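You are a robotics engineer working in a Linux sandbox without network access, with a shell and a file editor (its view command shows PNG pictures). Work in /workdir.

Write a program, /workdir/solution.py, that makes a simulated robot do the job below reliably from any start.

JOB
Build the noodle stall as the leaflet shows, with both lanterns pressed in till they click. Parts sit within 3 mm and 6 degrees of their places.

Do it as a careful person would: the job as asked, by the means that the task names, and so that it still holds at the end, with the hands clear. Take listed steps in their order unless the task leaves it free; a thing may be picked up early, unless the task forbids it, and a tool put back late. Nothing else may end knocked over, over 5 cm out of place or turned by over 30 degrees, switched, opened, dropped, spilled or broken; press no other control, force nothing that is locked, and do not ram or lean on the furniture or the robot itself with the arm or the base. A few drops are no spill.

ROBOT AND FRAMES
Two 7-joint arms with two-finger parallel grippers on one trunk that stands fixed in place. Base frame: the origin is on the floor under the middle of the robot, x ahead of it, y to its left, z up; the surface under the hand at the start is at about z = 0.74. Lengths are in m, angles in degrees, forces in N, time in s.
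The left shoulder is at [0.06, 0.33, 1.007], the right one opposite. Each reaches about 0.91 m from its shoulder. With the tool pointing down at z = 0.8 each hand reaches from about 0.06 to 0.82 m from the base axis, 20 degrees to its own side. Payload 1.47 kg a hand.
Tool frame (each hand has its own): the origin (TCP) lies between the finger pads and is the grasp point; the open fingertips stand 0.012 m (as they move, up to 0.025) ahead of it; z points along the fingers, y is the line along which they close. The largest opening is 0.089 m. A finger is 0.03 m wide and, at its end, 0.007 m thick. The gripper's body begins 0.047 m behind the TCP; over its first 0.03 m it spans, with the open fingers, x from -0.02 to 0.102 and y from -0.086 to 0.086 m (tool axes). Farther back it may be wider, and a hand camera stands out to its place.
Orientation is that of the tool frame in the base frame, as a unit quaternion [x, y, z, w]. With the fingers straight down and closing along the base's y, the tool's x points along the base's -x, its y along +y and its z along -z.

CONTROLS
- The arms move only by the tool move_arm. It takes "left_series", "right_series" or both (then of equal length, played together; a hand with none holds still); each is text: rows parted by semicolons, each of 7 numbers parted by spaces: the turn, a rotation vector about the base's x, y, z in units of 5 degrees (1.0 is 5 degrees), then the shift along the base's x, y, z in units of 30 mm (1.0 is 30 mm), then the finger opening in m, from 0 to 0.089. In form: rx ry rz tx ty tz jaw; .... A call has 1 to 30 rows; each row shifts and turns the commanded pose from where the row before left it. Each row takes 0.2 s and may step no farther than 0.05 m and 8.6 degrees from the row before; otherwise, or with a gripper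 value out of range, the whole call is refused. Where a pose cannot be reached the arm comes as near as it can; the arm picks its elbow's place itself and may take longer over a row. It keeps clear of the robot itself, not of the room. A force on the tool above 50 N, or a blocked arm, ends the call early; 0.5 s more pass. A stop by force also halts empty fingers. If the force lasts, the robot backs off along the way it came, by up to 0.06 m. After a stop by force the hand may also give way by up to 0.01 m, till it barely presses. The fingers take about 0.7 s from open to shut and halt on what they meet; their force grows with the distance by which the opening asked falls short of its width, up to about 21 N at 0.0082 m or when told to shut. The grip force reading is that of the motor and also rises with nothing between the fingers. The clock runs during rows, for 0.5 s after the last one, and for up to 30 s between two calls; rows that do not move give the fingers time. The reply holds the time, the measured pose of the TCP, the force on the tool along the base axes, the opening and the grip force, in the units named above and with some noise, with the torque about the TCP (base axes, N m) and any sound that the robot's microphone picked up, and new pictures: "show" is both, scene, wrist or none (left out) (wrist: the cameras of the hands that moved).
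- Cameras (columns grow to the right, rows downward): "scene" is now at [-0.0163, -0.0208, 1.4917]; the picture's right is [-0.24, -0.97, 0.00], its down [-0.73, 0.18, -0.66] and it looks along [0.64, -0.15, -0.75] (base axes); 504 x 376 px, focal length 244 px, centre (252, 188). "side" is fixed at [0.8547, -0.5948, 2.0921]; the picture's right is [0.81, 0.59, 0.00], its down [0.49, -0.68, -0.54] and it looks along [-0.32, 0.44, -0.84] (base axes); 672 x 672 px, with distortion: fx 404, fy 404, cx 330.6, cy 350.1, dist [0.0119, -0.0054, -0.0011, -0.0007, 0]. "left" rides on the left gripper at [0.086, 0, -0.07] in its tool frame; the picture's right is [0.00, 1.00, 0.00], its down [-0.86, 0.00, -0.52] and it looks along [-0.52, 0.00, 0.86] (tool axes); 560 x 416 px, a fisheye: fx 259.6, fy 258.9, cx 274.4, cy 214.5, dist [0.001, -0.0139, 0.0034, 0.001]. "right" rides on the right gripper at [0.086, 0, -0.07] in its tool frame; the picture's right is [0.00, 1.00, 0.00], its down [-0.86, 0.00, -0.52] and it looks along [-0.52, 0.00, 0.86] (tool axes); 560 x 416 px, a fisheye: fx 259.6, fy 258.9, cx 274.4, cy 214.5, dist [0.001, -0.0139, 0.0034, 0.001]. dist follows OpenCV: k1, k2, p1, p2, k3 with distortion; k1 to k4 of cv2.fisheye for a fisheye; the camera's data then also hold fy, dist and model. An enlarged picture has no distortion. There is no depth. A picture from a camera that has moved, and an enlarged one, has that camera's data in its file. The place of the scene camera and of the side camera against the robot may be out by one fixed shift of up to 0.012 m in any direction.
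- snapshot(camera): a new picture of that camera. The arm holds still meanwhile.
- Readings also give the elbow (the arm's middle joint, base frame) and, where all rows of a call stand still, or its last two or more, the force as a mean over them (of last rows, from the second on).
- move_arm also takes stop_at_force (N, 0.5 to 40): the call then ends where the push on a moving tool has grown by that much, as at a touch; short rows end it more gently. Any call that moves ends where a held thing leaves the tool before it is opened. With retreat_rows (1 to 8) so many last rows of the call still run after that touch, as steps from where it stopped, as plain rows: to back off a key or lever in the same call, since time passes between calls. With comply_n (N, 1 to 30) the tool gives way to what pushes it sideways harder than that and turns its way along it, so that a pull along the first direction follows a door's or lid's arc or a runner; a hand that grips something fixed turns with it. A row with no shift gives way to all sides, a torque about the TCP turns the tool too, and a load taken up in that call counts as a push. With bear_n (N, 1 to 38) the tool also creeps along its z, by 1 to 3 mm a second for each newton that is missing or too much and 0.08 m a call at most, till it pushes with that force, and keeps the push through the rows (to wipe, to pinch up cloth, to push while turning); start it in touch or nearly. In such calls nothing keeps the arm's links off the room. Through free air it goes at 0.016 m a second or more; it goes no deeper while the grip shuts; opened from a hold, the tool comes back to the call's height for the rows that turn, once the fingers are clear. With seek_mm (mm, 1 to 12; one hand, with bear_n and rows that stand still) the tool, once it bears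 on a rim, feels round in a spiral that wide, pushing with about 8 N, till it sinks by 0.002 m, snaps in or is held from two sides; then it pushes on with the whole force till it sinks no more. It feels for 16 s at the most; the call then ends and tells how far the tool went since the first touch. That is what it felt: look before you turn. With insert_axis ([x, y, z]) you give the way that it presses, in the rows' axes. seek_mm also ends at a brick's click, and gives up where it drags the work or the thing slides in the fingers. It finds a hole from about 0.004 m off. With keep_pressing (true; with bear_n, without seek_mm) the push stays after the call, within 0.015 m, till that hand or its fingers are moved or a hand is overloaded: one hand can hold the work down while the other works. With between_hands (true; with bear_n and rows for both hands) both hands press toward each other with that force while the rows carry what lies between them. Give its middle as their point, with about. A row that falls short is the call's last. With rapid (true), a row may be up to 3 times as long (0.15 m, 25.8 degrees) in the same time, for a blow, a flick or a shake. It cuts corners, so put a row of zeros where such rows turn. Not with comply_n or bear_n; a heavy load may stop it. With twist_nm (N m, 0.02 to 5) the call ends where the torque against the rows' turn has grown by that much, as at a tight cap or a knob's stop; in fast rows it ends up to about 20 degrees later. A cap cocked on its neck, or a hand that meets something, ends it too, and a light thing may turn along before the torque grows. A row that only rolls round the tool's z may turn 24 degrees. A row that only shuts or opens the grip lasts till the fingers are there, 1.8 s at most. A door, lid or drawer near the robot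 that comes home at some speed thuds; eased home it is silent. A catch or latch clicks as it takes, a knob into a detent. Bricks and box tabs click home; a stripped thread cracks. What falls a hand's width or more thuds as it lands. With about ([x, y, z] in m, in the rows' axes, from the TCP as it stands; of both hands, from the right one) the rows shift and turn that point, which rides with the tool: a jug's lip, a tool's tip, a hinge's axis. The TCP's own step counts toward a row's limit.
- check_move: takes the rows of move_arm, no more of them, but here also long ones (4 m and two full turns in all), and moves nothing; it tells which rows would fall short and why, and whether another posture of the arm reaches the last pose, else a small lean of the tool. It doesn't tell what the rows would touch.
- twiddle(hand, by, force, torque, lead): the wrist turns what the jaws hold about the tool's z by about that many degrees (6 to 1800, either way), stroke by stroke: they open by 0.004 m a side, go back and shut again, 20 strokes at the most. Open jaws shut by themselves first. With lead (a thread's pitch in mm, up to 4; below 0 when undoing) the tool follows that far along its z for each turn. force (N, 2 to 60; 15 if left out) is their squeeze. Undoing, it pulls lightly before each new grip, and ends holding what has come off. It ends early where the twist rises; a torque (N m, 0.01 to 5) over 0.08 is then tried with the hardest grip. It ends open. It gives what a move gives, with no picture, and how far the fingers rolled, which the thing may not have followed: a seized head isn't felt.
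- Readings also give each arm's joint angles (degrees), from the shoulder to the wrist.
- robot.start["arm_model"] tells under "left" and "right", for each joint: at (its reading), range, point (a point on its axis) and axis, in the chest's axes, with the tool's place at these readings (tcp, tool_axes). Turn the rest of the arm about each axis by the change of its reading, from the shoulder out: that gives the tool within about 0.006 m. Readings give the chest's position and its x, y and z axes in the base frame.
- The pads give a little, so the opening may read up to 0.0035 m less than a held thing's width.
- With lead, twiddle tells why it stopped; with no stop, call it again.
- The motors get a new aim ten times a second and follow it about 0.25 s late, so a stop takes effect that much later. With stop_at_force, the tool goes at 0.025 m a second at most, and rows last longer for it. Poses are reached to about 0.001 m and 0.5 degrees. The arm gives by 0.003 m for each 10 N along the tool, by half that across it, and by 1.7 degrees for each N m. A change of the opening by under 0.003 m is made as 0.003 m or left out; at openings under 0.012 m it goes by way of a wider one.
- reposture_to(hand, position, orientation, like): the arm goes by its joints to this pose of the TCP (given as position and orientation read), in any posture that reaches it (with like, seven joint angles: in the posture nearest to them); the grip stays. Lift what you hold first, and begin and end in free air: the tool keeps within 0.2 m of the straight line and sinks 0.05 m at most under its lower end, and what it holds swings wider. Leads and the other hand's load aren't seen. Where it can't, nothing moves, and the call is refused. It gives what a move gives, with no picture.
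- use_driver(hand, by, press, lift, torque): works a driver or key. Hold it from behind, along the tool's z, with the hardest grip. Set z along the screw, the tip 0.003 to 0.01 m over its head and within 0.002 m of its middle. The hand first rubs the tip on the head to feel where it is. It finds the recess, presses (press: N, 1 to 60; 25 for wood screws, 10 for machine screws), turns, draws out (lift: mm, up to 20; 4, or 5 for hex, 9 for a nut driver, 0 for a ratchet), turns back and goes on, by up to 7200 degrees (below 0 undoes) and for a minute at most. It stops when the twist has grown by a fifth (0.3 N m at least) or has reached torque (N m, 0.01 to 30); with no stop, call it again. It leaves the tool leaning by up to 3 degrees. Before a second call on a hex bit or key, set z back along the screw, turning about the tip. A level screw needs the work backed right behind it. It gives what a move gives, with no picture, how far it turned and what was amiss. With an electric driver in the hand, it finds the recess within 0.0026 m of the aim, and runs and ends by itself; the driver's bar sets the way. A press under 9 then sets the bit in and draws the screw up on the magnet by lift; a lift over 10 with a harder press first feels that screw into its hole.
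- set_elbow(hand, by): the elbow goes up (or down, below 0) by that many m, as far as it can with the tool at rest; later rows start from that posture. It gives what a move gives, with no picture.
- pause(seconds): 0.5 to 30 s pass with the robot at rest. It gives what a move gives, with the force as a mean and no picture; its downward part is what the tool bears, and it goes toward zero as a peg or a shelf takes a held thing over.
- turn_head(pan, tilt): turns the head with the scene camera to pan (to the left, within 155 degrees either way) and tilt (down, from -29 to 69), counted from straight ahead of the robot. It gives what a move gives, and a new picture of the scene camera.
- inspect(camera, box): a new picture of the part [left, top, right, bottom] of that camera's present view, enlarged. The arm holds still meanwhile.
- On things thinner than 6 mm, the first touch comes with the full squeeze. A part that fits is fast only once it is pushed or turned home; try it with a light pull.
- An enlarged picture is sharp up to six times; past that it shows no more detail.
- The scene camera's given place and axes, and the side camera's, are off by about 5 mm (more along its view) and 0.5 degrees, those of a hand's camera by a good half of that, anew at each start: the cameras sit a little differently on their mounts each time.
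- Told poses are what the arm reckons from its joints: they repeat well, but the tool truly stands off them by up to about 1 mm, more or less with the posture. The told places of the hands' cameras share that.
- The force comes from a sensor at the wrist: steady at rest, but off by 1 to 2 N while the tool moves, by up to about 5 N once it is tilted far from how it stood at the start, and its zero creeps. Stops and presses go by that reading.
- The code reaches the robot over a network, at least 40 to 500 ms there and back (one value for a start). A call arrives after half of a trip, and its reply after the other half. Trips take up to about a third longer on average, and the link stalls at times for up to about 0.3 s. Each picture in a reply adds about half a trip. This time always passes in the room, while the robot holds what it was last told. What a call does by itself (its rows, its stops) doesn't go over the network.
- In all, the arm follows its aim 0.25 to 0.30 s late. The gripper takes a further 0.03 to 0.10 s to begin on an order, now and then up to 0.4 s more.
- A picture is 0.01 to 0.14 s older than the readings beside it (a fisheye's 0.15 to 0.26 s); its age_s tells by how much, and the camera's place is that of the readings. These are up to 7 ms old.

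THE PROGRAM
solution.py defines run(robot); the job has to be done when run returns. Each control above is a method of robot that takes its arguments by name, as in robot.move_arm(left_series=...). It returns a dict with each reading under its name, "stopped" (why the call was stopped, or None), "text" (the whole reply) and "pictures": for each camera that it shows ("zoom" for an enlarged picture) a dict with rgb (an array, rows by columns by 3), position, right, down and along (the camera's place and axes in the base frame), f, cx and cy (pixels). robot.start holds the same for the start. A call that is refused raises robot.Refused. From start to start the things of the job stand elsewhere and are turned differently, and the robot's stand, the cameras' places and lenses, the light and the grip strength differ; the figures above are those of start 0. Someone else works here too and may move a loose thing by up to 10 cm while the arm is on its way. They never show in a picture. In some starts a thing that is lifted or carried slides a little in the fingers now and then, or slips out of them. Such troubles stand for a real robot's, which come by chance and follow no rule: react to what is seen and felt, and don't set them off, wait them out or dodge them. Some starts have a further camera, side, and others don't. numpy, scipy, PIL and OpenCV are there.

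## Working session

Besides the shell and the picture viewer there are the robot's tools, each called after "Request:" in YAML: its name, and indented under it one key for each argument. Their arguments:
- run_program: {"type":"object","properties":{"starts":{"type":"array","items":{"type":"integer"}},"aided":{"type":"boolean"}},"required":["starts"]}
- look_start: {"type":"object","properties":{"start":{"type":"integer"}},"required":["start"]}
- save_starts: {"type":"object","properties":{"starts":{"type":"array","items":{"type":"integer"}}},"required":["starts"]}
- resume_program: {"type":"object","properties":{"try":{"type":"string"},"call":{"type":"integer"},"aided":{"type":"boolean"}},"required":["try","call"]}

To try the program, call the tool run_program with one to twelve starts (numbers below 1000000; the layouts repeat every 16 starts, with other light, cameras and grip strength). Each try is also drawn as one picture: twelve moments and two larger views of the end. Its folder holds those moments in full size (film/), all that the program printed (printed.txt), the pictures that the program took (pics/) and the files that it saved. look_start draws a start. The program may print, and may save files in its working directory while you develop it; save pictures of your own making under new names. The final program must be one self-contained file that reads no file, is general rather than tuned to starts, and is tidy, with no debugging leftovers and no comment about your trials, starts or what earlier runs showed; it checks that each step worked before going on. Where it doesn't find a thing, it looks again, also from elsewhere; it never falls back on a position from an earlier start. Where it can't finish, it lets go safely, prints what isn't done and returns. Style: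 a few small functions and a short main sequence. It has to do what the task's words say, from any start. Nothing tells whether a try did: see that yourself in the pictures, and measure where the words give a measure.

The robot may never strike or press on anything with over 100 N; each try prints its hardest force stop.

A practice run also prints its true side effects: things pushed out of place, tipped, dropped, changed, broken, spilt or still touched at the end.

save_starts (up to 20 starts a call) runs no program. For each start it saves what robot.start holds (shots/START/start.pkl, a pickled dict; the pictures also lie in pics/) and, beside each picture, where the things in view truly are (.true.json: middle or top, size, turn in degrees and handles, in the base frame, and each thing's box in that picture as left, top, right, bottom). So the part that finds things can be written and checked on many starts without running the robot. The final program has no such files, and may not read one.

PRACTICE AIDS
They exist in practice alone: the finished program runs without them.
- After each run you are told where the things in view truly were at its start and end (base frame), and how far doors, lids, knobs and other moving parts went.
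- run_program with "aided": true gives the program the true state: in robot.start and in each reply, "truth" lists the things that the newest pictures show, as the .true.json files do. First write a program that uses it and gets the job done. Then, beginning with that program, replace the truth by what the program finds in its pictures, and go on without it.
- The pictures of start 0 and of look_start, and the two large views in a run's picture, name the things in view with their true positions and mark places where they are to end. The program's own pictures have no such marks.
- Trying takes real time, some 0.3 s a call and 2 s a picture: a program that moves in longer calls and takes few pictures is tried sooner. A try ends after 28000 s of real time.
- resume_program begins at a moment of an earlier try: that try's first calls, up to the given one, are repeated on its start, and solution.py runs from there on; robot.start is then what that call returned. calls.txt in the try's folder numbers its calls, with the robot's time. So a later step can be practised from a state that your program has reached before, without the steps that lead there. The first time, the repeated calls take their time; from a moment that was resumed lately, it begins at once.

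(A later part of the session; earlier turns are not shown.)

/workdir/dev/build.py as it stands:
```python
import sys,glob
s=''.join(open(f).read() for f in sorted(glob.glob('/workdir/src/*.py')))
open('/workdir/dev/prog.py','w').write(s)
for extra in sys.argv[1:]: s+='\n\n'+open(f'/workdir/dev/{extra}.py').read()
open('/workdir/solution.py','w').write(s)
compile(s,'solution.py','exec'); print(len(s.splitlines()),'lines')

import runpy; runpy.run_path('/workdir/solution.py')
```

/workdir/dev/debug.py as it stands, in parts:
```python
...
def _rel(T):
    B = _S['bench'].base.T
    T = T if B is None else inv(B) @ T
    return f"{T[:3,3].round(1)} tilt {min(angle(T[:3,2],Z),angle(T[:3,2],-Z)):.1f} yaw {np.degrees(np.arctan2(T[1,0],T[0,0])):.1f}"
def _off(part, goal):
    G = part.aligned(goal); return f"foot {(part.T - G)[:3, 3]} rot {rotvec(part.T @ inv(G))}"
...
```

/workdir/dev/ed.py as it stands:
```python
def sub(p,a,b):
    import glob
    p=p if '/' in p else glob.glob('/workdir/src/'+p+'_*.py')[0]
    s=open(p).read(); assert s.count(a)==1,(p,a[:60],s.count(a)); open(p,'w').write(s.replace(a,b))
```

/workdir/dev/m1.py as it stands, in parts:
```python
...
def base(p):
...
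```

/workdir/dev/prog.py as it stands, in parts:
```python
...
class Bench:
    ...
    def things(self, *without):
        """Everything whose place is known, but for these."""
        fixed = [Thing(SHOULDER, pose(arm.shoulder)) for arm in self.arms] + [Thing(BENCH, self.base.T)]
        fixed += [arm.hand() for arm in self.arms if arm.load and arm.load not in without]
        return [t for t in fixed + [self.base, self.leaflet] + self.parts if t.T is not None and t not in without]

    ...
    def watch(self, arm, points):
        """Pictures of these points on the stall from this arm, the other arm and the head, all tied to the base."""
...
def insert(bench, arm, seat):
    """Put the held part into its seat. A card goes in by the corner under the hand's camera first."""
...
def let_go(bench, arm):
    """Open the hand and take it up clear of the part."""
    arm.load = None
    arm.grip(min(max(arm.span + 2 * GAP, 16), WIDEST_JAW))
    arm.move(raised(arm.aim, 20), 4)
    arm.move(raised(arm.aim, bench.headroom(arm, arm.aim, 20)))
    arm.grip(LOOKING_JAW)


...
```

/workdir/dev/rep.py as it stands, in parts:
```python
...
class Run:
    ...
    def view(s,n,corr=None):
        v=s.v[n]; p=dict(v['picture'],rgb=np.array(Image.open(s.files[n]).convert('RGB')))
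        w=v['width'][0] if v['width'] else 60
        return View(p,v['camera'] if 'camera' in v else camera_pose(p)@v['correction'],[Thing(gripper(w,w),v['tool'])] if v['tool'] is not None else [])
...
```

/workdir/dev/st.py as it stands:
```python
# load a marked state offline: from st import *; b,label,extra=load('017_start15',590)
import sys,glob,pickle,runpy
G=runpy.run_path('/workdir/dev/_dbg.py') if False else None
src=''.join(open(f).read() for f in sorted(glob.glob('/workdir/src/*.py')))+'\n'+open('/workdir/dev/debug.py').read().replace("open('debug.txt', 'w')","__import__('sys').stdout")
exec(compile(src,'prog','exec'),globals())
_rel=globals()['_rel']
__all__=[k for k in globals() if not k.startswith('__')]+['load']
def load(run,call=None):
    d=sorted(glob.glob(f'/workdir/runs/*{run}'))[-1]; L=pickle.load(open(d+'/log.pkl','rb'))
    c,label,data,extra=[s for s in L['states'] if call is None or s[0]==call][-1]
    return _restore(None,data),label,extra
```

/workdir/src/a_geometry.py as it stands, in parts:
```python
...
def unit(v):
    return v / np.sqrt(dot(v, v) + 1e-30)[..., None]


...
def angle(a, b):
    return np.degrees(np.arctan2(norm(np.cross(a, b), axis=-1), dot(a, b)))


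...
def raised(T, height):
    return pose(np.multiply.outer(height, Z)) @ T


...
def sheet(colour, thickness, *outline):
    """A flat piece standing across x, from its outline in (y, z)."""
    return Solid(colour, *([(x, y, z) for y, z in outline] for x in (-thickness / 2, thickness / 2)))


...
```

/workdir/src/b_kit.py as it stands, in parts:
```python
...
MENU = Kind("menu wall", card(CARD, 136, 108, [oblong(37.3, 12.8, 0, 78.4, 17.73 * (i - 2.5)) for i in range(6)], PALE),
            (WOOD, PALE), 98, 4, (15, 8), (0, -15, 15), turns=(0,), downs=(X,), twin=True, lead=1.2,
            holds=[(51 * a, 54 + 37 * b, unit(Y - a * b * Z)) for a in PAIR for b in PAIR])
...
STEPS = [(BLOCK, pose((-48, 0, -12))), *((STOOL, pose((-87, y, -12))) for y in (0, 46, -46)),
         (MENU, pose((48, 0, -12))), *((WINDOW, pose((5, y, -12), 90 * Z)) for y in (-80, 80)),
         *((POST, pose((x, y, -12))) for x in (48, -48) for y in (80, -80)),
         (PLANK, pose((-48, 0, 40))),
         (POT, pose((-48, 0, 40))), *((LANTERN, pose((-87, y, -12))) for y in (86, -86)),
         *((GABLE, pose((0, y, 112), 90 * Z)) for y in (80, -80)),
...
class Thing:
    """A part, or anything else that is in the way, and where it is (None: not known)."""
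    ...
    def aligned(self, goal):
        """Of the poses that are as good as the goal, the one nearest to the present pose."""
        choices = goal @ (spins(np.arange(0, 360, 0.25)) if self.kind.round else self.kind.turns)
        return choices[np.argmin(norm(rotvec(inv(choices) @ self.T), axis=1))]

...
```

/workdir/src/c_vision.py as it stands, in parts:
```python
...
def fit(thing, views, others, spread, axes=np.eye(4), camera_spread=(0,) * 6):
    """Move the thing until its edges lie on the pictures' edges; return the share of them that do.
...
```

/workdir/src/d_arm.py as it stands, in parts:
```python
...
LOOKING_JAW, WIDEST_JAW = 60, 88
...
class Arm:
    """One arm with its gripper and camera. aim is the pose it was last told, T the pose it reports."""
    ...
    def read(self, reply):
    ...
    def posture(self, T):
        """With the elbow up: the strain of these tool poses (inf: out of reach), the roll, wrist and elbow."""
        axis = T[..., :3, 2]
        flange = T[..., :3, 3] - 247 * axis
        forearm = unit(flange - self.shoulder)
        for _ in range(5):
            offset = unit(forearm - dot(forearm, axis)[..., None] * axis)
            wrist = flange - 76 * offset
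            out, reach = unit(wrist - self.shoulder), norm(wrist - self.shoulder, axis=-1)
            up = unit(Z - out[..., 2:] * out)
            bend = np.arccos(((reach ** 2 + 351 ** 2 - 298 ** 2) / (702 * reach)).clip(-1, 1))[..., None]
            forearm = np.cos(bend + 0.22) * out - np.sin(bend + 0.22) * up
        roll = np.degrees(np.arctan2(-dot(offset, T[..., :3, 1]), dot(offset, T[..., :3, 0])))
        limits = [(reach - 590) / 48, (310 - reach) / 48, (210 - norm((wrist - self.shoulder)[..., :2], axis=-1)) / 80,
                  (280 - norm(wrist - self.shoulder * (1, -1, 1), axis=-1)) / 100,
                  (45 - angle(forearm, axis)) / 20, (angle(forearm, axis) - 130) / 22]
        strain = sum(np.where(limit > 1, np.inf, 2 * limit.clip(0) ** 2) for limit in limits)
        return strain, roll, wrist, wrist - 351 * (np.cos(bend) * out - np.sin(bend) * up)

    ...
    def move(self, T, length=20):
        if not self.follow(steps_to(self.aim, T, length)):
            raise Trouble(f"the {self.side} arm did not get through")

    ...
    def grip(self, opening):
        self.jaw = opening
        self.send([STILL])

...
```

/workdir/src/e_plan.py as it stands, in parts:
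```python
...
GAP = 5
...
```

```bash
cd /workdir/dev; cat rep.py; for s in 58 59 60 61; do sed -n '/STEP menu/,/DONE menu/p' ../runs/042_start$s/debug.txt | grep -vE "joints|off by" | cut -c1-170 | tail -7; done
```

```text
import sys,glob,pickle,time,re; sys.path.insert(0,'/workdir/dev')
import prog as P; from prog import *; from show import *
from PIL import Image
np.set_printoptions(precision=2,suppress=True,linewidth=200)
PL=[(465,-152),(365,-52),(415,-2),(315,-52),(415,-152),(265,-202),(365,-152),(415,-102),(415,-102),(365,-102),(265,-202),(365,-202),(365,-152),(415,-152),(315,-102),(415,-52)]
KINDS={k.name:k for k in vars(P).values() if isinstance(k,Kind)}; KINDS['base']=BASE; KINDS['hand']=gripper(10,10)
class R: pass
class Run:
    def __init__(s,name):
        s.dir=sorted(glob.glob(f'/workdir/runs/*{name}'))[-1]; s.log=pickle.load(open(s.dir+'/log.pkl','rb')); s.start=int(s.dir.split('start')[-1])
        s.files=sorted(glob.glob(s.dir+'/pics/*zoom.png'),key=lambda f:int(re.findall(r'(\d+)_zoom',f)[0])); s.v={v['picture']['n']:v for v in s.log['views']}; s.files=s.files[len(s.files)-len(s.v):]
        s.true=pose((*(np.array(PL[s.start%16])+(210.2,-4.7)),767))
    def view(s,n,corr=None):
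        v=s.v[n]; p=dict(v['picture'],rgb=np.array(Image.open(s.files[n]).convert('RGB')))
        w=v['width'][0] if v['width'] else 60
        return View(p,v['camera'] if 'camera' in v else camera_pose(p)@v['correction'],[Thing(gripper(w,w),v['tool'])] if v['tool'] is not None else [])
    def things(s,L): return [Thing(KINDS[n],T) for n,T in L]
    def fit(s,i):
        f=s.log['fits'][i]; views=[s.view(n) for n in f['views']]
        for v,c in zip(views,f['cams']): v.T=c
        return f,Thing(KINDS[f['kind']],f['T0']),views,s.things(f['others'])
[384|235]     press (7,) went [-0.6  -0.7  -0.49] f [-0.5  0.2  0.9] [47.6  2.  -1. ] tilt 0.1 yaw -0.1
[394|236]     ! it sank and bears again, or is held from two sides; the commanded pose is now the measured one | the right tool went since the first touch: [-0.0022, -0.0
[394|236]     seek (3, 6) went [ -1.88  -2.63 -11.68] f [-0.3  0.5  0.7] [ 48.5  -3.1 -12.6] tilt 1.9 yaw -0.3
[394|240]   fit#108 menu wall [82, 83, 84, 85] 0.87 moved [ 0.2 -0.3  0.9] [1.3 0.5 0.2]
[394|240]   sight foot [-0.17 -0.69  0.47] rot [-0.14 -1.01  0.05] | seat 
[400|248]   fit#113 menu wall [86, 87, 88, 89] 0.81 moved [-1.8 -0.2 -1.2] [ 0.1 -1.4 -0.3]
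[400|248]   DONE menu wall foot [ 0.45 -0.67 -0.65] rot [-0.03 -2.39 -0.21]
[376|235]   fit#110 menu wall [84, 85] 0.91 moved [ 0.1  0.7 -2.6] [ 2.5 -0.   0.2]
[376|235]   fit#112 menu wall [84, 85] 0.91 moved [ 0.1  0.7 -2.6] [ 2.5 -0.   0.2]
[376|235]   sight foot [ 0.69  4.2  23.67] rot [ 1.81 -0.37 -0.99] | seat 
[386|240]     lower 21.7 F6: went 16.3 hit True f [-1.1  0.2  0.3] [ 48.5  -0.2 -10.6] tilt 0.8 yaw -0.4
[386|244]   sight foot [0.37 0.67 1.28] rot [-0.43 -0.03 -0.36] | seat 
[393|252]   fit#122 menu wall [90, 91, 92, 93] 0.78 moved [ 2.2 -0.2 -0.3] [0.2 1.4 0.7]
[393|252]   DONE menu wall foot [0.17 0.8  1.04] rot [-0.21  1.36  0.39]
[362|217]   sight foot [ 1.22  4.63 27.59] rot [ 2.44 -0.48  0.01] | seat 
[370|220]     lower 20.6 F6: went 14.8 hit True f [-0.3  0.   0.6] [ 48.3   0.1 -10.3] tilt 0.8 yaw -0.3
[376|224]       relax from f [-0.3 -1.4  7.3] went [-0.5  0.   0. ] [ 0.16  0.16 -0.17]
[376|224]     press (7,) went [-0.1 -1.  -0.9] f [ 1.  -0.3  1. ] [ 47.6   0.6 -11.2] tilt 0.3 yaw -0.3
[376|228]   sight foot [-0.32  0.54  0.86] rot [-0.16  0.16 -0.48] | seat 
[383|236]   fit#100 menu wall [82, 83, 84, 85] 0.88 moved [ 2.3  0.  -0.2] [0.2 1.3 1. ]
[383|236]   DONE menu wall foot [-0.18  0.93  0.69] rot [0.04 1.44 0.51]
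[473|227]   sight foot [ 0.77  3.89 26.93] rot [ 1.86 -0.39 -0.05] | seat 
[486|231]     lower 20.3 F6: went 14.8 hit True f [ 0.4 -1.3  0.3] [ 48.8   0.2 -10.5] tilt 1.0 yaw -0.0
[493|235]       relax from f [-0.5 -2.5  6.2] went [-1.2  0.1  0.3] [-0.    0.16 -0.  ]
[493|235]     press (7,) went [-0.2 -0.9 -1. ] f [ 0.7 -0.8  0.7] [ 47.8   0.6 -11.5] tilt 0.4 yaw -0.2
[493|239]   sight foot [0.6  0.28 0.8 ] rot [-0.12 -0.06 -0.21] | seat 
[503|247]   fit#107 menu wall [86, 87, 88, 89] 0.72 moved [2.8 0.  0. ] [-0.1  0.8  0.6]
[503|247]   DONE menu wall foot [2.01 0.23 0.84] rot [-0.18  0.74  0.4 ]
```

```bash
cd /workdir; grep -B12 -A3 TROUBLE runs/042_start61/debug.txt | cut -c1-190; echo; grep -B8 -A6 TROUBLE runs/042_start63/debug.txt | cut -c1-250
```

```text
[1100|601]     shut right 23.0 [-103.8   95.4   54.6] tilt 60.4 yaw -28.9 roll 142 f [ 0.  -1.5 -2. ]
[1102|602]     !  | heard: snap
[1108|606]       relax from f [-2.5 -2.2 17.9] went [-0.2 -0.3  0.5] [0.21 1.33 0.02]
[1108|606]     press (20,) went [-0.3  0.1 -2.6] f [-1.9 -0.8 -2. ] [-85.5  85.3 -12.4] tilt 1.5 yaw -22.5
[1114|614]   fit#330 base [232] 0.34 moved [ 0.1 -0.1  0. ] [ 0. -0. -0.]
[1114|614]   fit#331 lantern [229, 230, 231] 0.77 moved [-0.1 -0.1  0.9] [ 0.3  0.8 -0.4]
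[1114|614]   DONE lantern foot [ 0.53 -0.57  0.52] rot [-0.54 -0.51  0.1 ]
[1114|614] STEP lantern [-87. -86. -12.] tilt 0.0 yaw -0.0
[1114|614]   plan lantern [-129.8 -384.5  -15.1] tilt 81.1 yaw 57.4 cost 16.6 final False 9s
[1137|617]       off by [-1.87 -0.14 -2.03] [-10.6, 20.1, -12.9, 116.0, 0.9, 49.1, -40.2]
[1137|618]   fit#332 lantern [233] 0.76 moved [ 1.8 -1.6  1.4] [-0.2  0.3 -0.4]
[1137|618]   fit#334 lantern [233] 0.76 moved [ 1.9 -1.6  1.5] [-0.9  0.1 -0.5]
[1146|622]   TROUBLE the fingers missed the lantern
[1153|626]   find#11 lantern 234 [-133.1 -385.4  -14.8] tilt 81.8 yaw 60.7
[1153|626]   plan lantern [-133.1 -385.4  -14.8] tilt 81.8 yaw 60.7 cost 19.3 final False 11s
[1169|630]   fit#336 lantern [235] 0.84 moved [1.7 0.5 0.7] [ 0.2 -0.9 -0.6]
[1179|635]   TROUBLE the fingers missed the lantern
[1186|639]   find#12 lantern 236 [-132.2 -411.9  -20.3] tilt 84.2 yaw 45.4
[1186|639]   plan lantern [-132.2 -411.9  -20.3] tilt 84.2 yaw 45.4 cost 19.1 final False 12s
[1200|642]   fit#338 lantern [237] 0.28 moved [-0.9  1.3  0.5] [ 0.1  0.3 -0.6]

[1105|658]     !  | heard: snap
[1106|659]     ! the arm was blocked (arm near the robot's body); the commanded pose is now the measured one | stops so far: 1
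[1106|659]       relax from f [-1.5  0.3 19.3] went [-0.1  0.1  0. ] [-0.   -0.06 -0.  ]
[1106|659]     press (20,) went [-0.81  0.1  -3.  ] f [-0.5  0.3  0.1] [-83.6 -85.5 -12.1] tilt 2.9 yaw 7.3
[1107|660]     !  | stops so far: 1
[1109|661]     !  | stops so far: 1
[1111|662]     ! the arm was blocked (arm near the robot's body); the commanded pose is now the measured one | stops so far: 2
[1111|662]     follow failed right want [-107.4  -85.8  106.3] tilt 64.5 yaw 178.5 at [-106.3  -85.8   92.9] tilt 64.5 yaw 178.5 [119.8, 74.1, -75.5, 137.2, 160.4, 14.2, 103.6] [-0.2  0.4 -0.6]
[1111|662]   TROUBLE the right arm did not get through
[1113|663]     !  | stops so far: 2
[1116|664]     !  | right hand out of reach, approached as far as the arm can: row 1 / stops so far: 2
[1116|664]       elbow moved tool [ 0.2 -0.1  0.1] [121.1, 69.2, -79.4, 138.0, 155.6, 12.5, 102.7] [118.6, 59.2, -81.2, 136.1, 172.8, 9.6, 75.9]
[1116|665]       no reach right hand would fall short: row 7, 8, 9, 10, 11, 12, 13, 14, 15, 16, 17, 18, 19, 20 (row 7: joint 1, 5 at its end (1 is at the shoulder); short by 0.
[1125|676]     !  | stops so far: 2
[1129|677]     !  | stops so far: 2
```

```bash
cd /workdir; awk -F'[|\\]]' '$2>=622 && $2<=690' runs/042_start63/debug.txt | cut -c1-230; grep -l "near the robot" runs/*/debug.txt; grep -h "joints" runs/04[12]_*/debug.txt | grep -E "joints (left|right)" | python3 -c "
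import sys,re,numpy as np
J=np.array([[float(x) for x in re.findall(r'-?\d+\.?',l.split('joints')[1])] for l in sys.stdin]); print(len(J)); m=(np.abs(J[:,[0,2,4]]).max(1)>110)|(J[:,5]<12); print(J[m])"
```

```text
[1034|622]     shut right 22.9 [  30.1 -402.    13.9] tilt 5.4 yaw -31.1 roll 21 f [-0.2  0.2 -0.6]
[1043|625]       joints right [ -39.   16.   20.  127.    9.   40. -109.]
[1047|628]     lower 16.1 F6: went 16.2 hit False f [ 0.   0.2 -0.5] [-112.2 -329.9   -7.1] tilt 81.4 yaw -56.3
[1050|629]     lower 12.0 F4: went 9.3 hit True f [-0.3  0.4 -0.4] [-112.4 -329.4  -16.4] tilt 81.4 yaw -56.3
[1060|636]   find#13 lantern 241 [-110.7 -329.4  -14.6] tilt 82.0 yaw -54.8
[1066|639]   fit#339 lantern [242] 0.85 moved [-0.4  0.1 -1. ] [-0.7  0.1  0.9]
[1075|644]     shut right 22.9 [-121.4 -397.8   13.2] tilt 20.9 yaw 82.5 roll -123 f [-0.1  0.4 -0.3]
[1092|649]     !  | right hand out of reach, approached as far as the arm can: row 1
[1092|649]       elbow moved tool [0.  0.2 0.2] [112.8, 54.4, -76.2, 134.7, 175.9, 10.4, 68.6] [112.8, 54.3, -76.2, 134.7, 175.9, 10.4, 68.5]
[1092|649]       joints right [113.  54. -76. 135. 176.  10.  68.]
[1092|653]   fit#344 lantern [243, 244, 245, 246] 0.81 moved [1.4 0.1 0.4] [-0.1  1.6  0.3]
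[1092|653]   sight foot [-0.53 -1.4  27.09] rot [-0.07  1.62 -0.11] | seat 
[1102|656]     lower 21.9 F6: went 16.1 hit True f [-0.1  0.1  0. ] [-86.2 -85.6 -10.2] tilt 0.2 yaw 7.4
[1103|657]     shut right 23.1 [-106.5  -85.9   61.6] tilt 61.7 yaw 179.1 roll 104 f [-0.1  0.3 -0.3]
[1105|658]     !  | heard: snap
[1106|659]     ! the arm was blocked (arm near the robot's body); the commanded pose is now the measured one | stops so far: 1
[1106|659]       relax from f [-1.5  0.3 19.3] went [-0.1  0.1  0. ] [-0.   -0.06 -0.  ]
[1106|659]     press (20,) went [-0.81  0.1  -3.  ] f [-0.5  0.3  0.1] [-83.6 -85.5 -12.1] tilt 2.9 yaw 7.3
[1107|660]     !  | stops so far: 1
[1109|661]     !  | stops so far: 1
[1111|662]     ! the arm was blocked (arm near the robot's body); the commanded pose is now the measured one | stops so far: 2
[1111|662]     follow failed right want [-107.4  -85.8  106.3] tilt 64.5 yaw 178.5 at [-106.3  -85.8   92.9] tilt 64.5 yaw 178.5 [119.8, 74.1, -75.5, 137.2, 160.4, 14.2, 103.6] [-0.2  0.4 -0.6]
[1111|662]   TROUBLE the right arm did not get through
[1113|663]     !  | stops so far: 2
[1116|664]     !  | right hand out of reach, approached as far as the arm can: row 1 / stops so far: 2
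[1116|664]       elbow moved tool [ 0.2 -0.1  0.1] [121.1, 69.2, -79.4, 138.0, 155.6, 12.5, 102.7] [118.6, 59.2, -81.2, 136.1, 172.8, 9.6, 75.9]
[1116|665]       no reach right hand would fall short: row 7, 8, 9, 10, 11, 12, 13, 14, 15, 16, 17, 18, 19, 20 (row 7: joint 1, 5 at its end (1 is at the shoulder); short by 0.
[1125|676]     !  | stops so far: 2
[1129|677]     !  | stops so far: 2
[1129|677]       untwist right [ 112.   36. -158.  135.   32.   85.   69.] [  6. -42. -34. 138.  -2.  74. 104.]
[1137|679]     !  | stops so far: 2
[1143|680]     !  | stops so far: 2
[1143|680]       off by [ 1.33  0.56 -2.15] [34.8, 40.9, 19.2, 78.5, -27.6, 58.2, -109.5]
[1143|681]   fit#346 lantern [247] 0.84 moved [-2.   0.9  2.8] [-0.2  2.1  0.4]
[1145|682]     !  | stops so far: 2
[1147|683]     !  | stops so far: 2
[1150|684]     !  | stops so far: 2
[1151|685]     !  | stops so far: 2
[1151|685]     shut left 23.5 [-98.1 -86.   66.6] tilt 10.5 yaw -172.0 roll 109 f [0.7 2.4 0. ]
[1153|686]     !  | stops so far: 2
[1156|688]     !  | stops so far: 2
[1156|688]       joints left [  37.   44.   17.   76.  -24.   60. -105.]
[1156|690]   fit#348 base [248, 249] 0.41 moved [ 0.2 -5.2 -0.6] [ 0. -0.  1.]
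runs/042_start63/debug.txt
344
[[-114.  -40.  150.   77.   20.   68.  110.]
 [-112.  -47.  154.   72.   14.   41.   45.]
 [-125.  -44.  152.   72.   14.   59.   -1.]
 [-109.  -38.  153.   86.   -4.   44.  -81.]
 [-125.  -41.  153.   74.   19.   69. -138.]
 [-102.  -31.  150.   84.   38.   54. -115.]
 [ -64.   19.   67.  144.  120.   28. -164.]
 [-113.  -45.  147.   69.   24.   72.  -55.]
 [-115.  -21.  148.  101.   41.   52.  -77.]
 [-106.  -39.  150.   71.    7.   72.  -86.]
 [ -88.  -29.  139.   98.   21.   61.  105.]
 [-101.  -46.  151.   69.   24.   59.   33.]
 [-108.  -30.  148.   96.   17.   47.  -10.]
 [ -90.  -31.  150.   96.  -11.   46.  -78.]
 [-104.  -26.  149.   99.   15.   60. -126.]
 [ -97.  -34.  150.   77.   42.   66. -136.]
 [ 166.  -34. -141.  145.  -83.  -30.    6.]
 [-102.  -35.  143.   88.   22.   64.  111.]
 [-116.  -42.  151.   76.   37.   46.   54.]
 [-121.  -39.  149.   82.   22.   52.  -21.]
 [-103.  -32.  152.   95.   -9.   42.  -74.]
 [-119.  -33.  152.   88.   17.   63. -135.]
 [ -99.  -39.  149.   66.   27.   70. -130.]
 [ -77.  -20.  122.  143.  -42.   59.  144.]
 [-141.  -43.  146.   78.   26.   96.    2.]
 [  -0.    8.   11.  144.  130.   38. -157.]
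 [   4.    4.   25.  145. -116.   43.  -33.]
 [ -99.  -28.  139.   99.   21.   60.  108.]
 [-112.  -47.  151.   67.   20.   60.   40.]
 [-120.  -41.  148.   75.   10.   64.  -14.]
 [-103.  -40.  149.   82.   -7.   60.  -78.]
 [-118.  -36.  151.   79.    7.   76. -131.]
 [-104.  -36.  149.   68.   30.   77. -135.]
 [ -87.  -29.  138.   98.   22.   61.  104.]
 [-101.  -46.  149.   69.   26.   59.   33.]
 [-106.  -31.  146.   96.   18.   48.  -10.]
 [ -92.  -30.  153.   96.  -13.   46.  -77.]
 [-106.  -25.  151.   99.   14.   60. -124.]
 [ -97.  -35.  150.   76.   43.   66. -137.]
 [ 173.  -32. -147.  146.  -79.  -35.    4.]
 [-109.  -42.  152.   74.   19.   69.  118.]
 [-103.  -47.  153.   74.   10.   41.   40.]
 [-122.  -46.  152.   70.   21.   57.  -16.]
 [-104.  -40.  153.   81.   -5.   48.  -75.]
 [-116.  -41.  149.   75.   22.   69. -134.]
 [-116.  -44.  152.   68.   62.   72. -126.]
 [-102.  -35.  143.   88.   22.   65.  111.]
 [-116.  -42.  151.   76.   36.   45.   54.]
 [-120.  -42.  149.   76.   15.   58.  -14.]
 [-103.  -32.  153.   95.   -9.   42.  -74.]
 [-119.  -33.  152.   88.   16.   63. -136.]
 [-100.  -39.  151.   66.   26.   70. -129.]
 [ -77.  -19.  121.  144.  -42.   59.  144.]
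 [-141.  -44.  146.   77.   26.   97.    2.]
 [-112.  -41.  148.   76.   22.   69.  109.]
 [-111.  -47.  153.   72.   15.   41.   44.]
 [-124.  -44.  151.   72.   15.   59.   -1.]
 [-107.  -38.  151.   86.   -3.   44.  -81.]
 [-125.  -42.  152.   74.   19.   69. -138.]
 [-102.  -31.  149.   83.   38.   54. -115.]
 [ -21.    5.   16.  147.  111.   44. -150.]
 [ 113.   54.  -76.  135.  176.   10.   68.]
 [ -77.  -19.  119.  116.   20.   56.  107.]
 [-100.  -38.  138.   88.   26.   53.   47.]
 [-110.  -27.  141.   98.    7.   55.  -14.]
 [-104.  -43.  150.   74.   -3.   77.  -68.]
 [-113.  -21.  150.  101.    1.   68. -128.]
 [ -93.  -29.  150.   77.   15.   78. -138.]]
```

```bash
cd /workdir/dev; cat ps.py | head -30; python3 - <<'E'
from rep import *
r=Run('042_start63')
ims=[(255*(r.view(n).rgb/255)**0.7).astype(np.uint8) for n in (243,245,246)]
sheet(ims,3,sc=0.8)
E
grep -n "^6[45][0-9]\|^66[0-3]" ../runs/042_start63/calls.txt | cut -c1-160 | head -30
```

```text
# ps.py RUN...: the planner's choices through a whole build, from the state after the survey
import st; from st import *
import time,os
G=choose.__globals__; G['_say']=lambda *a:None
if os.environ.get('NOSKEW'):
    old=G['makeshift_grips']
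    @lru_cache(None)
    def mg(kind): return [g for g in old(kind) if not kind.round or abs(g.pose[2,1])<0.05]
    G['makeshift_grips']=mg
for run in sys.argv[1:]:
    d=sorted(glob.glob(f'/workdir/runs/*{run}'))[-1]; L=pickle.load(open(d+'/log.pkl','rb')); c=[s[0] for s in L['states'] if s[1]=='step'][0]
    b,_,_=load(run,c); out=[]; t=time.time()
    if any(p.T is None for p in b.parts): print(run,'missing parts'); continue
    for kind,goal in unfinished(b):
        for i in range(4):
            try: m,part=choose(b,kind,goal)
            except DeadEnd: out.append(f'{kind.name} DEAD'); break
            if m.final:
                if m.cost>12: out.append(f'{kind.name} {m.cost:.0f}')
                part.T=part.goal=goal; break
            skew=m.grip and part.kind.round and abs(m.grip.pose[2,1])>0.05
            out.append(f"[{part.kind.name} {'drag' if not m.grip else 'relay' if m.relay else 'aside'}{' SKEW' if skew else ''} {m.cost:.0f}]")
            T=m.there@inv(m.here)@part.T
            if m.grip:
                rest=min(part.kind.stages,key=lambda s:angle(s[0][2,:3],T[2,:3]))
                T=raised(T,-3)@inv(rest[0])@rest[1]
            part.T=T
    print(run,f'{time.time()-t:.0f}s',*out,flush=True)
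640:640 1068.0 s move_arm
641:641 1069.2 s move_arm
642:642 1071.5 s move_arm
643:643 1074.1 s move_arm
644:644 1075.3 s move_arm
645:645 1077.6 s move_arm
646:646 1078.6 s check_move
647:647 1085.3 s move_arm
648:648 1091.1 s move_arm
649:649 1092.2 s set_elbow
650:650 1092.4 s inspect
651:651 1092.8 s inspect
652:652 1093.3 s inspect
653:653 1093.8 s inspect
654:654 1095.5 s move_arm
655:655 1096.7 s move_arm
656:656 1101.5 s move_arm
657:657 1102.6 s move_arm
658:658 1105.2 s move_arm
659:659 1106.0 s move_arm
660:660 1107.2 s move_arm
661:661 1109.4 s move_arm
662:662 1110.7 s move_arm
663:663 1113.0 s move_arm
```

View /workdir/v.png

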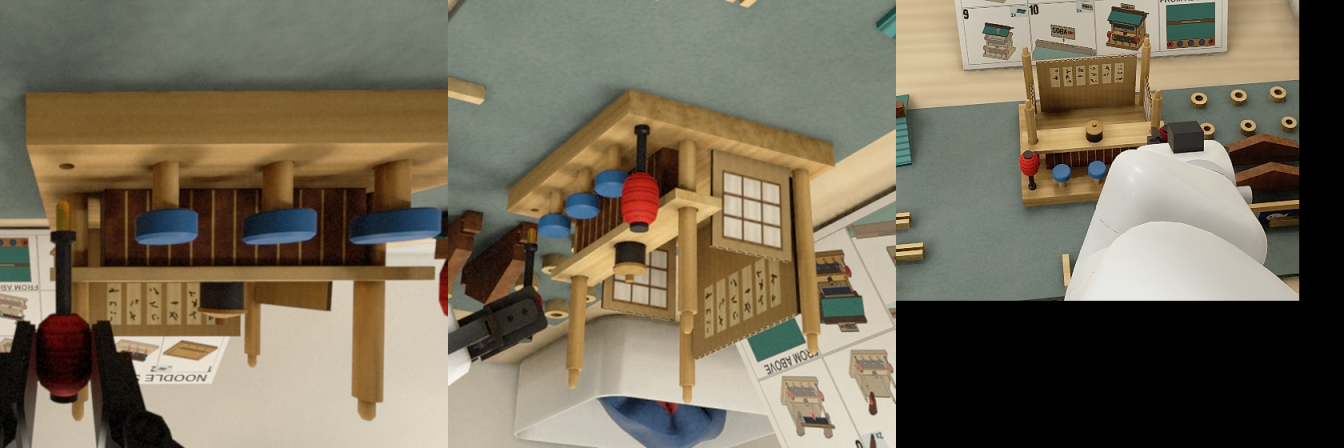

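```bash
cd /workdir/dev; cat st.py; cat > tw.py <<'E'
import sys,glob,pickle,re
from rep import *
S=pickle.load(open(glob.glob('/workdir/shots/*/start.pkl')[0],'rb'))
print({k:np.round(v,0).tolist() for k,v in S['arm_model']['right'].items() if k=='range'})
class RB: start=S
arms={s:Arm(RB,s) for s in('left','right')}
def twist(self,T):
    strain,roll,wrist,elbow=self.posture(T); axis=T[:3,2]
    out=unit(wrist-self.shoulder); reach=norm(wrist-self.shoulder); up=unit(Z-out[2]*out)
    bend=np.arccos(((reach ** 2 + 351 ** 2 - 298 ** 2) / (702 * reach)).clip(-1, 1))+0.22
    f=np.cos(bend)*out-np.sin(bend)*up; n=np.cross(out,up)
    return angle(np.cross(axis,f),n),angle(f,axis),reach,strain
rows=[]
for d in sorted(glob.glob('/workdir/runs/0[34]*')):
    try: L=pickle.load(open(d+'/log.pkl','rb')); txt=open(d+'/debug.txt').read()
    except Exception: continue
    J=[(int(c),s,[float(x) for x in re.findall(r'-?\d+',j)]) for c,s,j in re.findall(r'\|(\d+)\]\s+joints (left|right) (\[.*\])',txt)]
    V={v['picture']['call']:v for v in L['views'] if 'call' in v['picture']}
    for c,s,j in J:
        v=V.get(c+1)
        if v is None or v.get('tool') is None: continue
        rows.append((*twist(arms[s],v['tool']),angle(v['tool'][:3,2],-Z),d[-11:],c,s,j))
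print(len(rows))
rows.sort(key=lambda r:-r[0])
for r in rows[:40]: print(' '.join(f'{x:.0f}' for x in r[:3]),f'{r[3]:.1f} lean {r[4]:.0f}',*r[5:])
E
python3 tw.py
```

```text
# load a marked state offline: from st import *; b,label,extra=load('017_start15',590)
import sys,glob,pickle,runpy
G=runpy.run_path('/workdir/dev/_dbg.py') if False else None
src=''.join(open(f).read() for f in sorted(glob.glob('/workdir/src/*.py')))+'\n'+open('/workdir/dev/debug.py').read().replace("open('debug.txt', 'w')","__import__('sys').stdout")
exec(compile(src,'prog','exec'),globals())
_rel=globals()['_rel']
__all__=[k for k in globals() if not k.startswith('__')]+['load']
def load(run,call=None):
    d=sorted(glob.glob(f'/workdir/runs/*{run}'))[-1]; L=pickle.load(open(d+'/log.pkl','rb'))
    c,label,data,extra=[s for s in L['states'] if call is None or s[0]==call][-1]
    return _restore(None,data),label,extra
{'range': [[-175.0, 175.0], [-116.0, 118.0], [-175.0, 175.0], [-3.0, 181.0], [-175.0, 175.0], [-95.0, 178.0], [-175.0, 175.0]]}
570
134 35 322 0.5 lean 60 042_start63 649 right [113.0, 54.0, -76.0, 135.0, 176.0, 10.0, 68.0]
130 39 320 0.2 lean 60 041_start55 256 right [-0.0, 8.0, 11.0, 144.0, 130.0, 38.0, -157.0]
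129 32 319 0.9 lean 60 031_start47 634 right [25.0, -0.0, 3.0, 145.0, -129.0, 32.0, -32.0]
120 35 342 0.5 lean 60 039_start66 821 right [41.0, 4.0, -6.0, 140.0, -120.0, 35.0, -36.0]
120 43 313 0.0 lean 60 041_start52 204 right [-64.0, 19.0, 67.0, 144.0, 120.0, 28.0, -164.0]
116 41 317 0.1 lean 60 042_start56 619 right [4.0, 4.0, 25.0, 145.0, -116.0, 43.0, -33.0]
110 45 307 0.0 lean 60 042_start61 654 right [-21.0, 5.0, 16.0, 147.0, 111.0, 44.0, -150.0]
110 29 326 1.2 lean 49 030_start36 285 right [-5.0, 6.0, 12.0, 143.0, 110.0, 29.0, -140.0]
104 40 299 0.2 lean 52 042_start58 643 left [173.0, -32.0, -147.0, 146.0, -79.0, -35.0, 4.0]
102 40 303 0.2 lean 52 041_start53 644 left [166.0, -34.0, -141.0, 145.0, -83.0, -30.0, 6.0]
95 53 299 0.1 lean 60 032_start51 187 right [15.0, 8.0, 39.0, 149.0, -97.0, 58.0, 150.0]
94 37 367 0.4 lean 51 041_start64 697 right [17.0, 11.0, 4.0, 134.0, -94.0, 37.0, -48.0]
92 37 387 0.3 lean 49 032_start48 679 left [-93.0, -24.0, 135.0, 130.0, -83.0, 23.0, 132.0]
92 52 415 0.0 lean 60 042_start56 580 right [30.0, 23.0, 21.0, 124.0, -96.0, 58.0, -42.0]
91 38 324 0.2 lean 50 042_start59 604 right [39.0, 2.0, -1.0, 144.0, -92.0, 38.0, -47.0]
89 52 411 0.0 lean 60 041_start55 663 right [13.0, 21.0, 40.0, 125.0, -96.0, 63.0, -46.0]
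87 36 367 0.4 lean 50 032_start48 923 right [-0.0, 7.0, 21.0, 134.0, -88.0, 38.0, -56.0]
81 58 452 0.0 lean 60 041_start64 628 right [28.0, 28.0, 19.0, 115.0, -87.0, 65.0, -45.0]
80 59 422 0.0 lean 60 031_start45 617 right [35.0, 23.0, 14.0, 122.0, -84.0, 64.0, -41.0]
79 59 421 0.0 lean 59 042_start61 593 right [45.0, 22.0, 4.0, 122.0, -81.0, 60.0, 139.0]
79 59 421 0.0 lean 60 031_start45 552 right [43.0, 22.0, 6.0, 122.0, -81.0, 61.0, 138.0]
79 46 306 0.0 lean 51 042_start57 659 right [24.0, -5.0, 12.0, 147.0, -78.0, 45.0, -51.0]
79 58 449 0.0 lean 60 032_start48 859 right [17.0, 26.0, 31.0, 115.0, -87.0, 68.0, -49.0]
77 61 419 0.0 lean 60 041_start52 625 right [29.0, 18.0, 22.0, 123.0, -81.0, 66.0, -45.0]
77 34 305 0.7 lean 40 042_start67 213 right [-6.0, -1.0, 48.0, 148.0, -76.0, 33.0, -56.0]
76 50 344 0.0 lean 51 039_start65 673 right [28.0, 7.0, 15.0, 140.0, -78.0, 51.0, -45.0]
76 62 395 0.0 lean 60 042_start60 600 right [46.0, 18.0, 8.0, 128.0, -78.0, 64.0, -39.0]
74 52 309 0.0 lean 50 032_start51 661 right [3.0, 1.0, 46.0, 147.0, -74.0, 52.0, 138.0]
73 49 426 0.0 lean 50 039_start65 613 right [38.0, 21.0, 19.0, 121.0, -78.0, 54.0, -51.0]
73 49 272 1.2 lean 50 031_start46 658 right [10.0, -16.0, 30.0, 155.0, -67.0, 42.0, -56.0]
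72 66 434 0.0 lean 60 042_start57 595 right [42.0, 26.0, 19.0, 119.0, -77.0, 72.0, 141.0]
72 50 299 0.1 lean 50 042_start59 640 right [31.0, -9.0, -5.0, 149.0, -73.0, 50.0, -54.0]
72 65 306 0.0 lean 60 042_start58 592 right [40.0, 4.0, 24.0, 147.0, -73.0, 67.0, -31.0]
72 51 402 0.0 lean 50 032_start51 555 right [22.0, 21.0, 42.0, 126.0, -81.0, 63.0, 134.0]
71 50 600 0.1 lean 60 041_start64 506 left [60.0, 48.0, -8.0, 68.0, -65.0, 46.0, -83.0]
71 66 495 0.0 lean 60 042_start63 590 right [36.0, 37.0, 25.0, 103.0, -81.0, 77.0, -46.0]
70 33 290 1.1 lean 40 031_start44 644 right [23.0, -10.0, -2.0, 150.0, -70.0, 32.0, -70.0]
69 68 412 0.0 lean 60 039_start62 695 right [43.0, 22.0, 22.0, 124.0, -74.0, 74.0, -36.0]
69 52 401 0.0 lean 50 042_start67 611 right [34.0, 14.0, 29.0, 127.0, -73.0, 58.0, -52.0]
68 54 309 0.0 lean 50 042_start67 679 right [17.0, -7.0, 32.0, 147.0, -66.0, 50.0, -51.0]
```

```bash
cd /workdir/dev; R="041_start52 041_start53 041_start54 041_start55 041_start64 039_start65 039_start66 039_start62"; R2="042_start56 042_start57 042_start58 042_start59 042_start60 042_start61 042_start63 042_start67"; (timeout 570 python3 ps.py $R > /tmp/a1.txt 2>&1 &); timeout 570 python3 ps.py $R2 > /tmp/a2.txt 2>&1; sleep 5; cat /tmp/a1.txt /tmp/a2.txt
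```

```text
041_start52 62s [lantern aside 15] [roof aside 6]
041_start53 31s [lantern aside 14]
041_start54 41s [pot aside 16] [lantern aside 12] [lantern aside 17]
041_start55 47s [stool aside 18] [post aside 21] [stool aside 21] [lantern aside 15]
041_start64 33s [post aside 21] [lantern aside 23] [roof aside 8]
042_start56 49s
042_start57 27s [lantern aside 12]
042_start58 24s [lantern aside 14]
042_start59 18s
042_start60 29s [pot aside 14] [lantern aside 16]
042_start61 28s stool 13 [lantern aside 17]
042_start63 21s [lantern aside 12]
042_start67 24s [stool aside 18] [lantern aside 14]
```

```bash
cd /workdir/dev; python3 - <<'E'
from ed import sub
sub('d','''        limits = [(reach - 590) / 48,''','''        twist = angle(np.cross(axis, forearm), np.cross(out, up))
        limits = [(reach - 590) / 48,''')
sub('d','''                  (280 - norm(wrist - self.shoulder * (1, -1, 1), axis=-1)) / 100,
''','''                  (280 - norm(wrist - self.shoulder * (1, -1, 1), axis=-1)) / 100, (twist - 75) / 40,
''')
sub('g','''    arm.load = None
    arm.grip(min(max(arm.span + 2 * GAP, 16), WIDEST_JAW))
''','''    kind, arm.load, opening = arm.load.kind, None, min(max(arm.span + 2 * GAP, 16), WIDEST_JAW)
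    arm.grip(opening)
    if kind is MENU:
        arm.grip(kind.width + 2)
        arm.grip(opening)
''')
sub('g','''    """Open the hand and take it up clear of the part."""''','''    """Open the hand and take it up clear of the part. The tall wall is first stood upright between loose fingers."""''')
E
R="041_start52 041_start53 041_start54 041_start55 041_start64 039_start65 039_start66 039_start62"; R2="042_start56 042_start57 042_start58 042_start59 042_start60 042_start61 042_start63 042_start67"; (timeout 570 python3 ps.py $R > /tmp/b1.txt 2>&1 &); timeout 570 python3 ps.py $R2 > /tmp/b2.txt 2>&1; sleep 100; cat /tmp/a1.txt | tail -3; echo; cat /tmp/b1.txt /tmp/b2.txt; cat resume.py
```

```text
039_start65 38s [lantern aside 10] [lantern aside 15]
039_start66 58s [stool aside 17] [lantern aside 20]
039_start62 42s [lantern aside 15]

041_start52 84s [lantern aside 15] [roof aside 6]
041_start53 41s [lantern aside 16]
041_start54 39s [pot aside 16] [lantern aside 12] [lantern aside 17]
041_start55 50s [stool aside 18] [post aside 21] [stool aside 21] [lantern aside 15]
041_start64 36s [post aside 21] [lantern aside 24] [roof aside 8]
039_start65 30s [lantern aside 10] [lantern aside 15]
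039_start66 25s [stool aside 17] [lantern aside 20]
039_start62 22s [lantern aside 15]
042_start56 69s
042_start57 43s [lantern aside 12]
042_start58 23s [lantern aside 16]
042_start59 18s
042_start60 30s [pot aside 14] [lantern aside 17]
042_start61 30s stool 13 [lantern aside 18]
042_start63 26s [lantern aside 12]
042_start67 25s [stool aside 18] [lantern aside 14]
# usage: resume.py RUN CALL [script]: builds solution.py to go on from the state marked at that call
import sys,glob,pickle,base64,subprocess
d=sorted(glob.glob(f'/workdir/runs/*{sys.argv[1]}'))[-1]; L=pickle.load(open(d+'/log.pkl','rb'))
c,label,data,extra=[s for s in L['states'] if s[0]==int(sys.argv[2])][-1]
body=open(f'/workdir/dev/{sys.argv[3]}.py').read() if len(sys.argv)>3 else '''
def _go(b, label, extra):
    if label == 'insert':
        part = b.busy.load; goal = min((b.base.T @ g for k, g in STEPS if k is part.kind), key=lambda g: norm(g[:3, 3] - extra[0][:3, 3])); insert(b, b.busy, Thing(part.kind, extra[0]).aligned(goal)); let_go(b, b.busy); part.goal = goal
    build(b)
'''
open('/workdir/dev/_r.py','w').write(body+f"\ndef _resumed(robot):\n    _go(_restore(robot, base64.b64decode({base64.b64encode(data)!r})), {label!r}, pickle.loads(base64.b64decode({base64.b64encode(pickle.dumps(extra))!r})))\n")
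subprocess.run(['python3','/workdir/dev/build.py','debug','_r'],check=True); print(d.split('/')[-1],c,label)
```

```bash
cd /workdir/dev; cat > s_menu.py <<'E'
def _go(b, label, extra):
    arm = b.busy; part = arm.load; goal = b.base.T @ STEPS[4][1]
    insert(b, arm, Thing(part.kind, extra[0]).aligned(goal))
    def tell(word):
        t = Thing(MENU, part.T); views = b.watch(arm, part.corners)
        r = [fit(t, views, b.things(part), (1, 1, 1, 1, 2, 1)) for _ in range(2)][-1]
        print(word, f'{arm.width:.1f} {r:.2f}', _off(t, goal), 'tool', _rel(arm.T), arm.force)
    tell('held'); arm.load = None
    for w in (16, 6, 16):
        arm.grip(w); tell(f'grip {w}')
    arm.move(raised(arm.aim, 20), 4); tell('up')
    arm.move(raised(arm.aim, 40)); arm.grip(60); tell('up')
E
python3 - <<'E'
import pickle
for s in (58,59,60,61):
    L=pickle.load(open(f'/workdir/runs/042_start{s}/log.pkl','rb')); print(s,[(c,l) for c,l,*_ in L['states'] if 190<c<255])
E
```

```text
58 [(212, 'step'), (221, 'insert'), (248, 'step')]
59 [(220, 'step'), (229, 'insert'), (252, 'step')]
60 [(202, 'step'), (211, 'insert'), (236, 'step'), (253, 'insert')]
61 [(212, 'step'), (221, 'insert'), (247, 'step')]
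```

```bash
cd /workdir/dev; python3 resume.py 042_start60 211 s_menu
```

```text
1950 lines
042_start60 211 insert
```

Request:
resume_program:
  try: "042_start60"
  call: 211

```text
start 60: the program ran to its end; ended at 396 s after 50 calls; force stops 0; side effects: none; picture: runs/043_start60/film.png
truly, at the start (base frame, m): stall post middle [0.63, -0.322, 0.817], turned -90.0 degrees; stall post middle [0.63, -0.382, 0.817], turned -90.0 degrees; stall post middle [0.63, -0.442, 0.817], turned -90.0 degrees; stall post middle [0.63, -0.502, 0.817], turned -90.0 degrees; peg stool middle [0.663, -0.343, 0.77], turned -86.0 degrees; peg stool middle [0.581, -0.342, 0.77], turned 70.0 degrees; peg stool middle [0.443, -0.547, 0.77], turned -152.0 degrees; menu wall middle [0.46, 0.143, 0.803], turned -90.0 degrees; window wall middle [0.412, 0.193, 0.788], turned -90.0 degrees; window wall middle [0.412, 0.093, 0.788], turned -90.0 degrees; counter block middle [0.417, -0.183, 0.775], turned 93.0 degrees; counter plank middle [0.365, -0.152, 0.762], turned -90.0 degrees; noodle pot middle [0.312, -0.287, 0.751], turned 87.0 degrees; gable beam middle [0.515, -0.382, 0.774], turned 0.0 degrees; gable beam middle [0.465, -0.382, 0.774], turned 0.0 degrees; shop curtain middle [0.412, -0.427, 0.77], turned -90.0 degrees
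truly, at the end (base frame, m): stall post middle [0.63, -0.322, 0.817], turned -90.0 degrees; stall post middle [0.63, -0.382, 0.817], turned -90.0 degrees; stall post middle [0.63, -0.442, 0.817], turned -90.0 degrees; stall post middle [0.63, -0.502, 0.817], turned -90.0 degrees; peg stool middle [0.488, -0.203, 0.776], turned -56.0 degrees; peg stool middle [0.488, -0.111, 0.776], turned 51.0 degrees; peg stool middle [0.488, -0.157, 0.776], turned -99.0 degrees; menu wall middle [0.623, -0.156, 0.809], turned -90.0 degrees; window wall middle [0.412, 0.193, 0.788], turned -90.0 degrees; window wall middle [0.412, 0.093, 0.788], turned -90.0 degrees; counter block middle [0.527, -0.157, 0.781], turned 90.0 degrees; counter plank middle [0.365, -0.152, 0.762], turned -90.0 degrees; noodle pot middle [0.312, -0.287, 0.751], turned 87.0 degrees; gable beam middle [0.515, -0.382, 0.774], turned 0.0 degrees; gable beam middle [0.465, -0.382, 0.774], turned 0.0 degrees; shop curtain middle [0.412, -0.427, 0.77], turned -90.0 degrees
held 4.0 0.81 foot [0.25 0.91 1.15] rot [-0.05 -0.14 -0.24] tool [48.4  1.4 97.2] tilt 2.3 yaw 90.3 [0.4 0.3 1. ]
grip 16 16.0 0.83 foot [-0.53  1.08  0.79] rot [0.45 2.08 0.45] tool [48.4  1.6 96.8] tilt 2.3 yaw 90.3 [-0.3  0.1  0.3]
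grip 6 6.0 0.81 foot [0.18 0.81 0.56] rot [ 0.29 -0.34 -0.25] tool [48.4  1.6 96.9] tilt 2.3 yaw 90.3 [-0.1 -0.1  0.6]
grip 16 16.0 0.87 foot [-0.03  0.27  0.55] rot [-0.18  0.17 -0.22] tool [48.5  1.6 96.9] tilt 2.3 yaw 90.3 [-0.1  0.1  0.6]
up 16.0 0.84 foot [0.03 0.12 0.49] rot [-0.28  0.01 -0.21] tool [ 48.8   1.3 117.7] tilt 2.3 yaw 90.3 [-0.2 -0.1 -0.1]
up 60.4 0.89 foot [ 0.16  0.68 -0.04] rot [ 0.13 -0.06 -0.22] tool [ 48.5   1.8 157.3] tilt 2.3 yaw 90.3 [-0.2  0.1  0.5]
```

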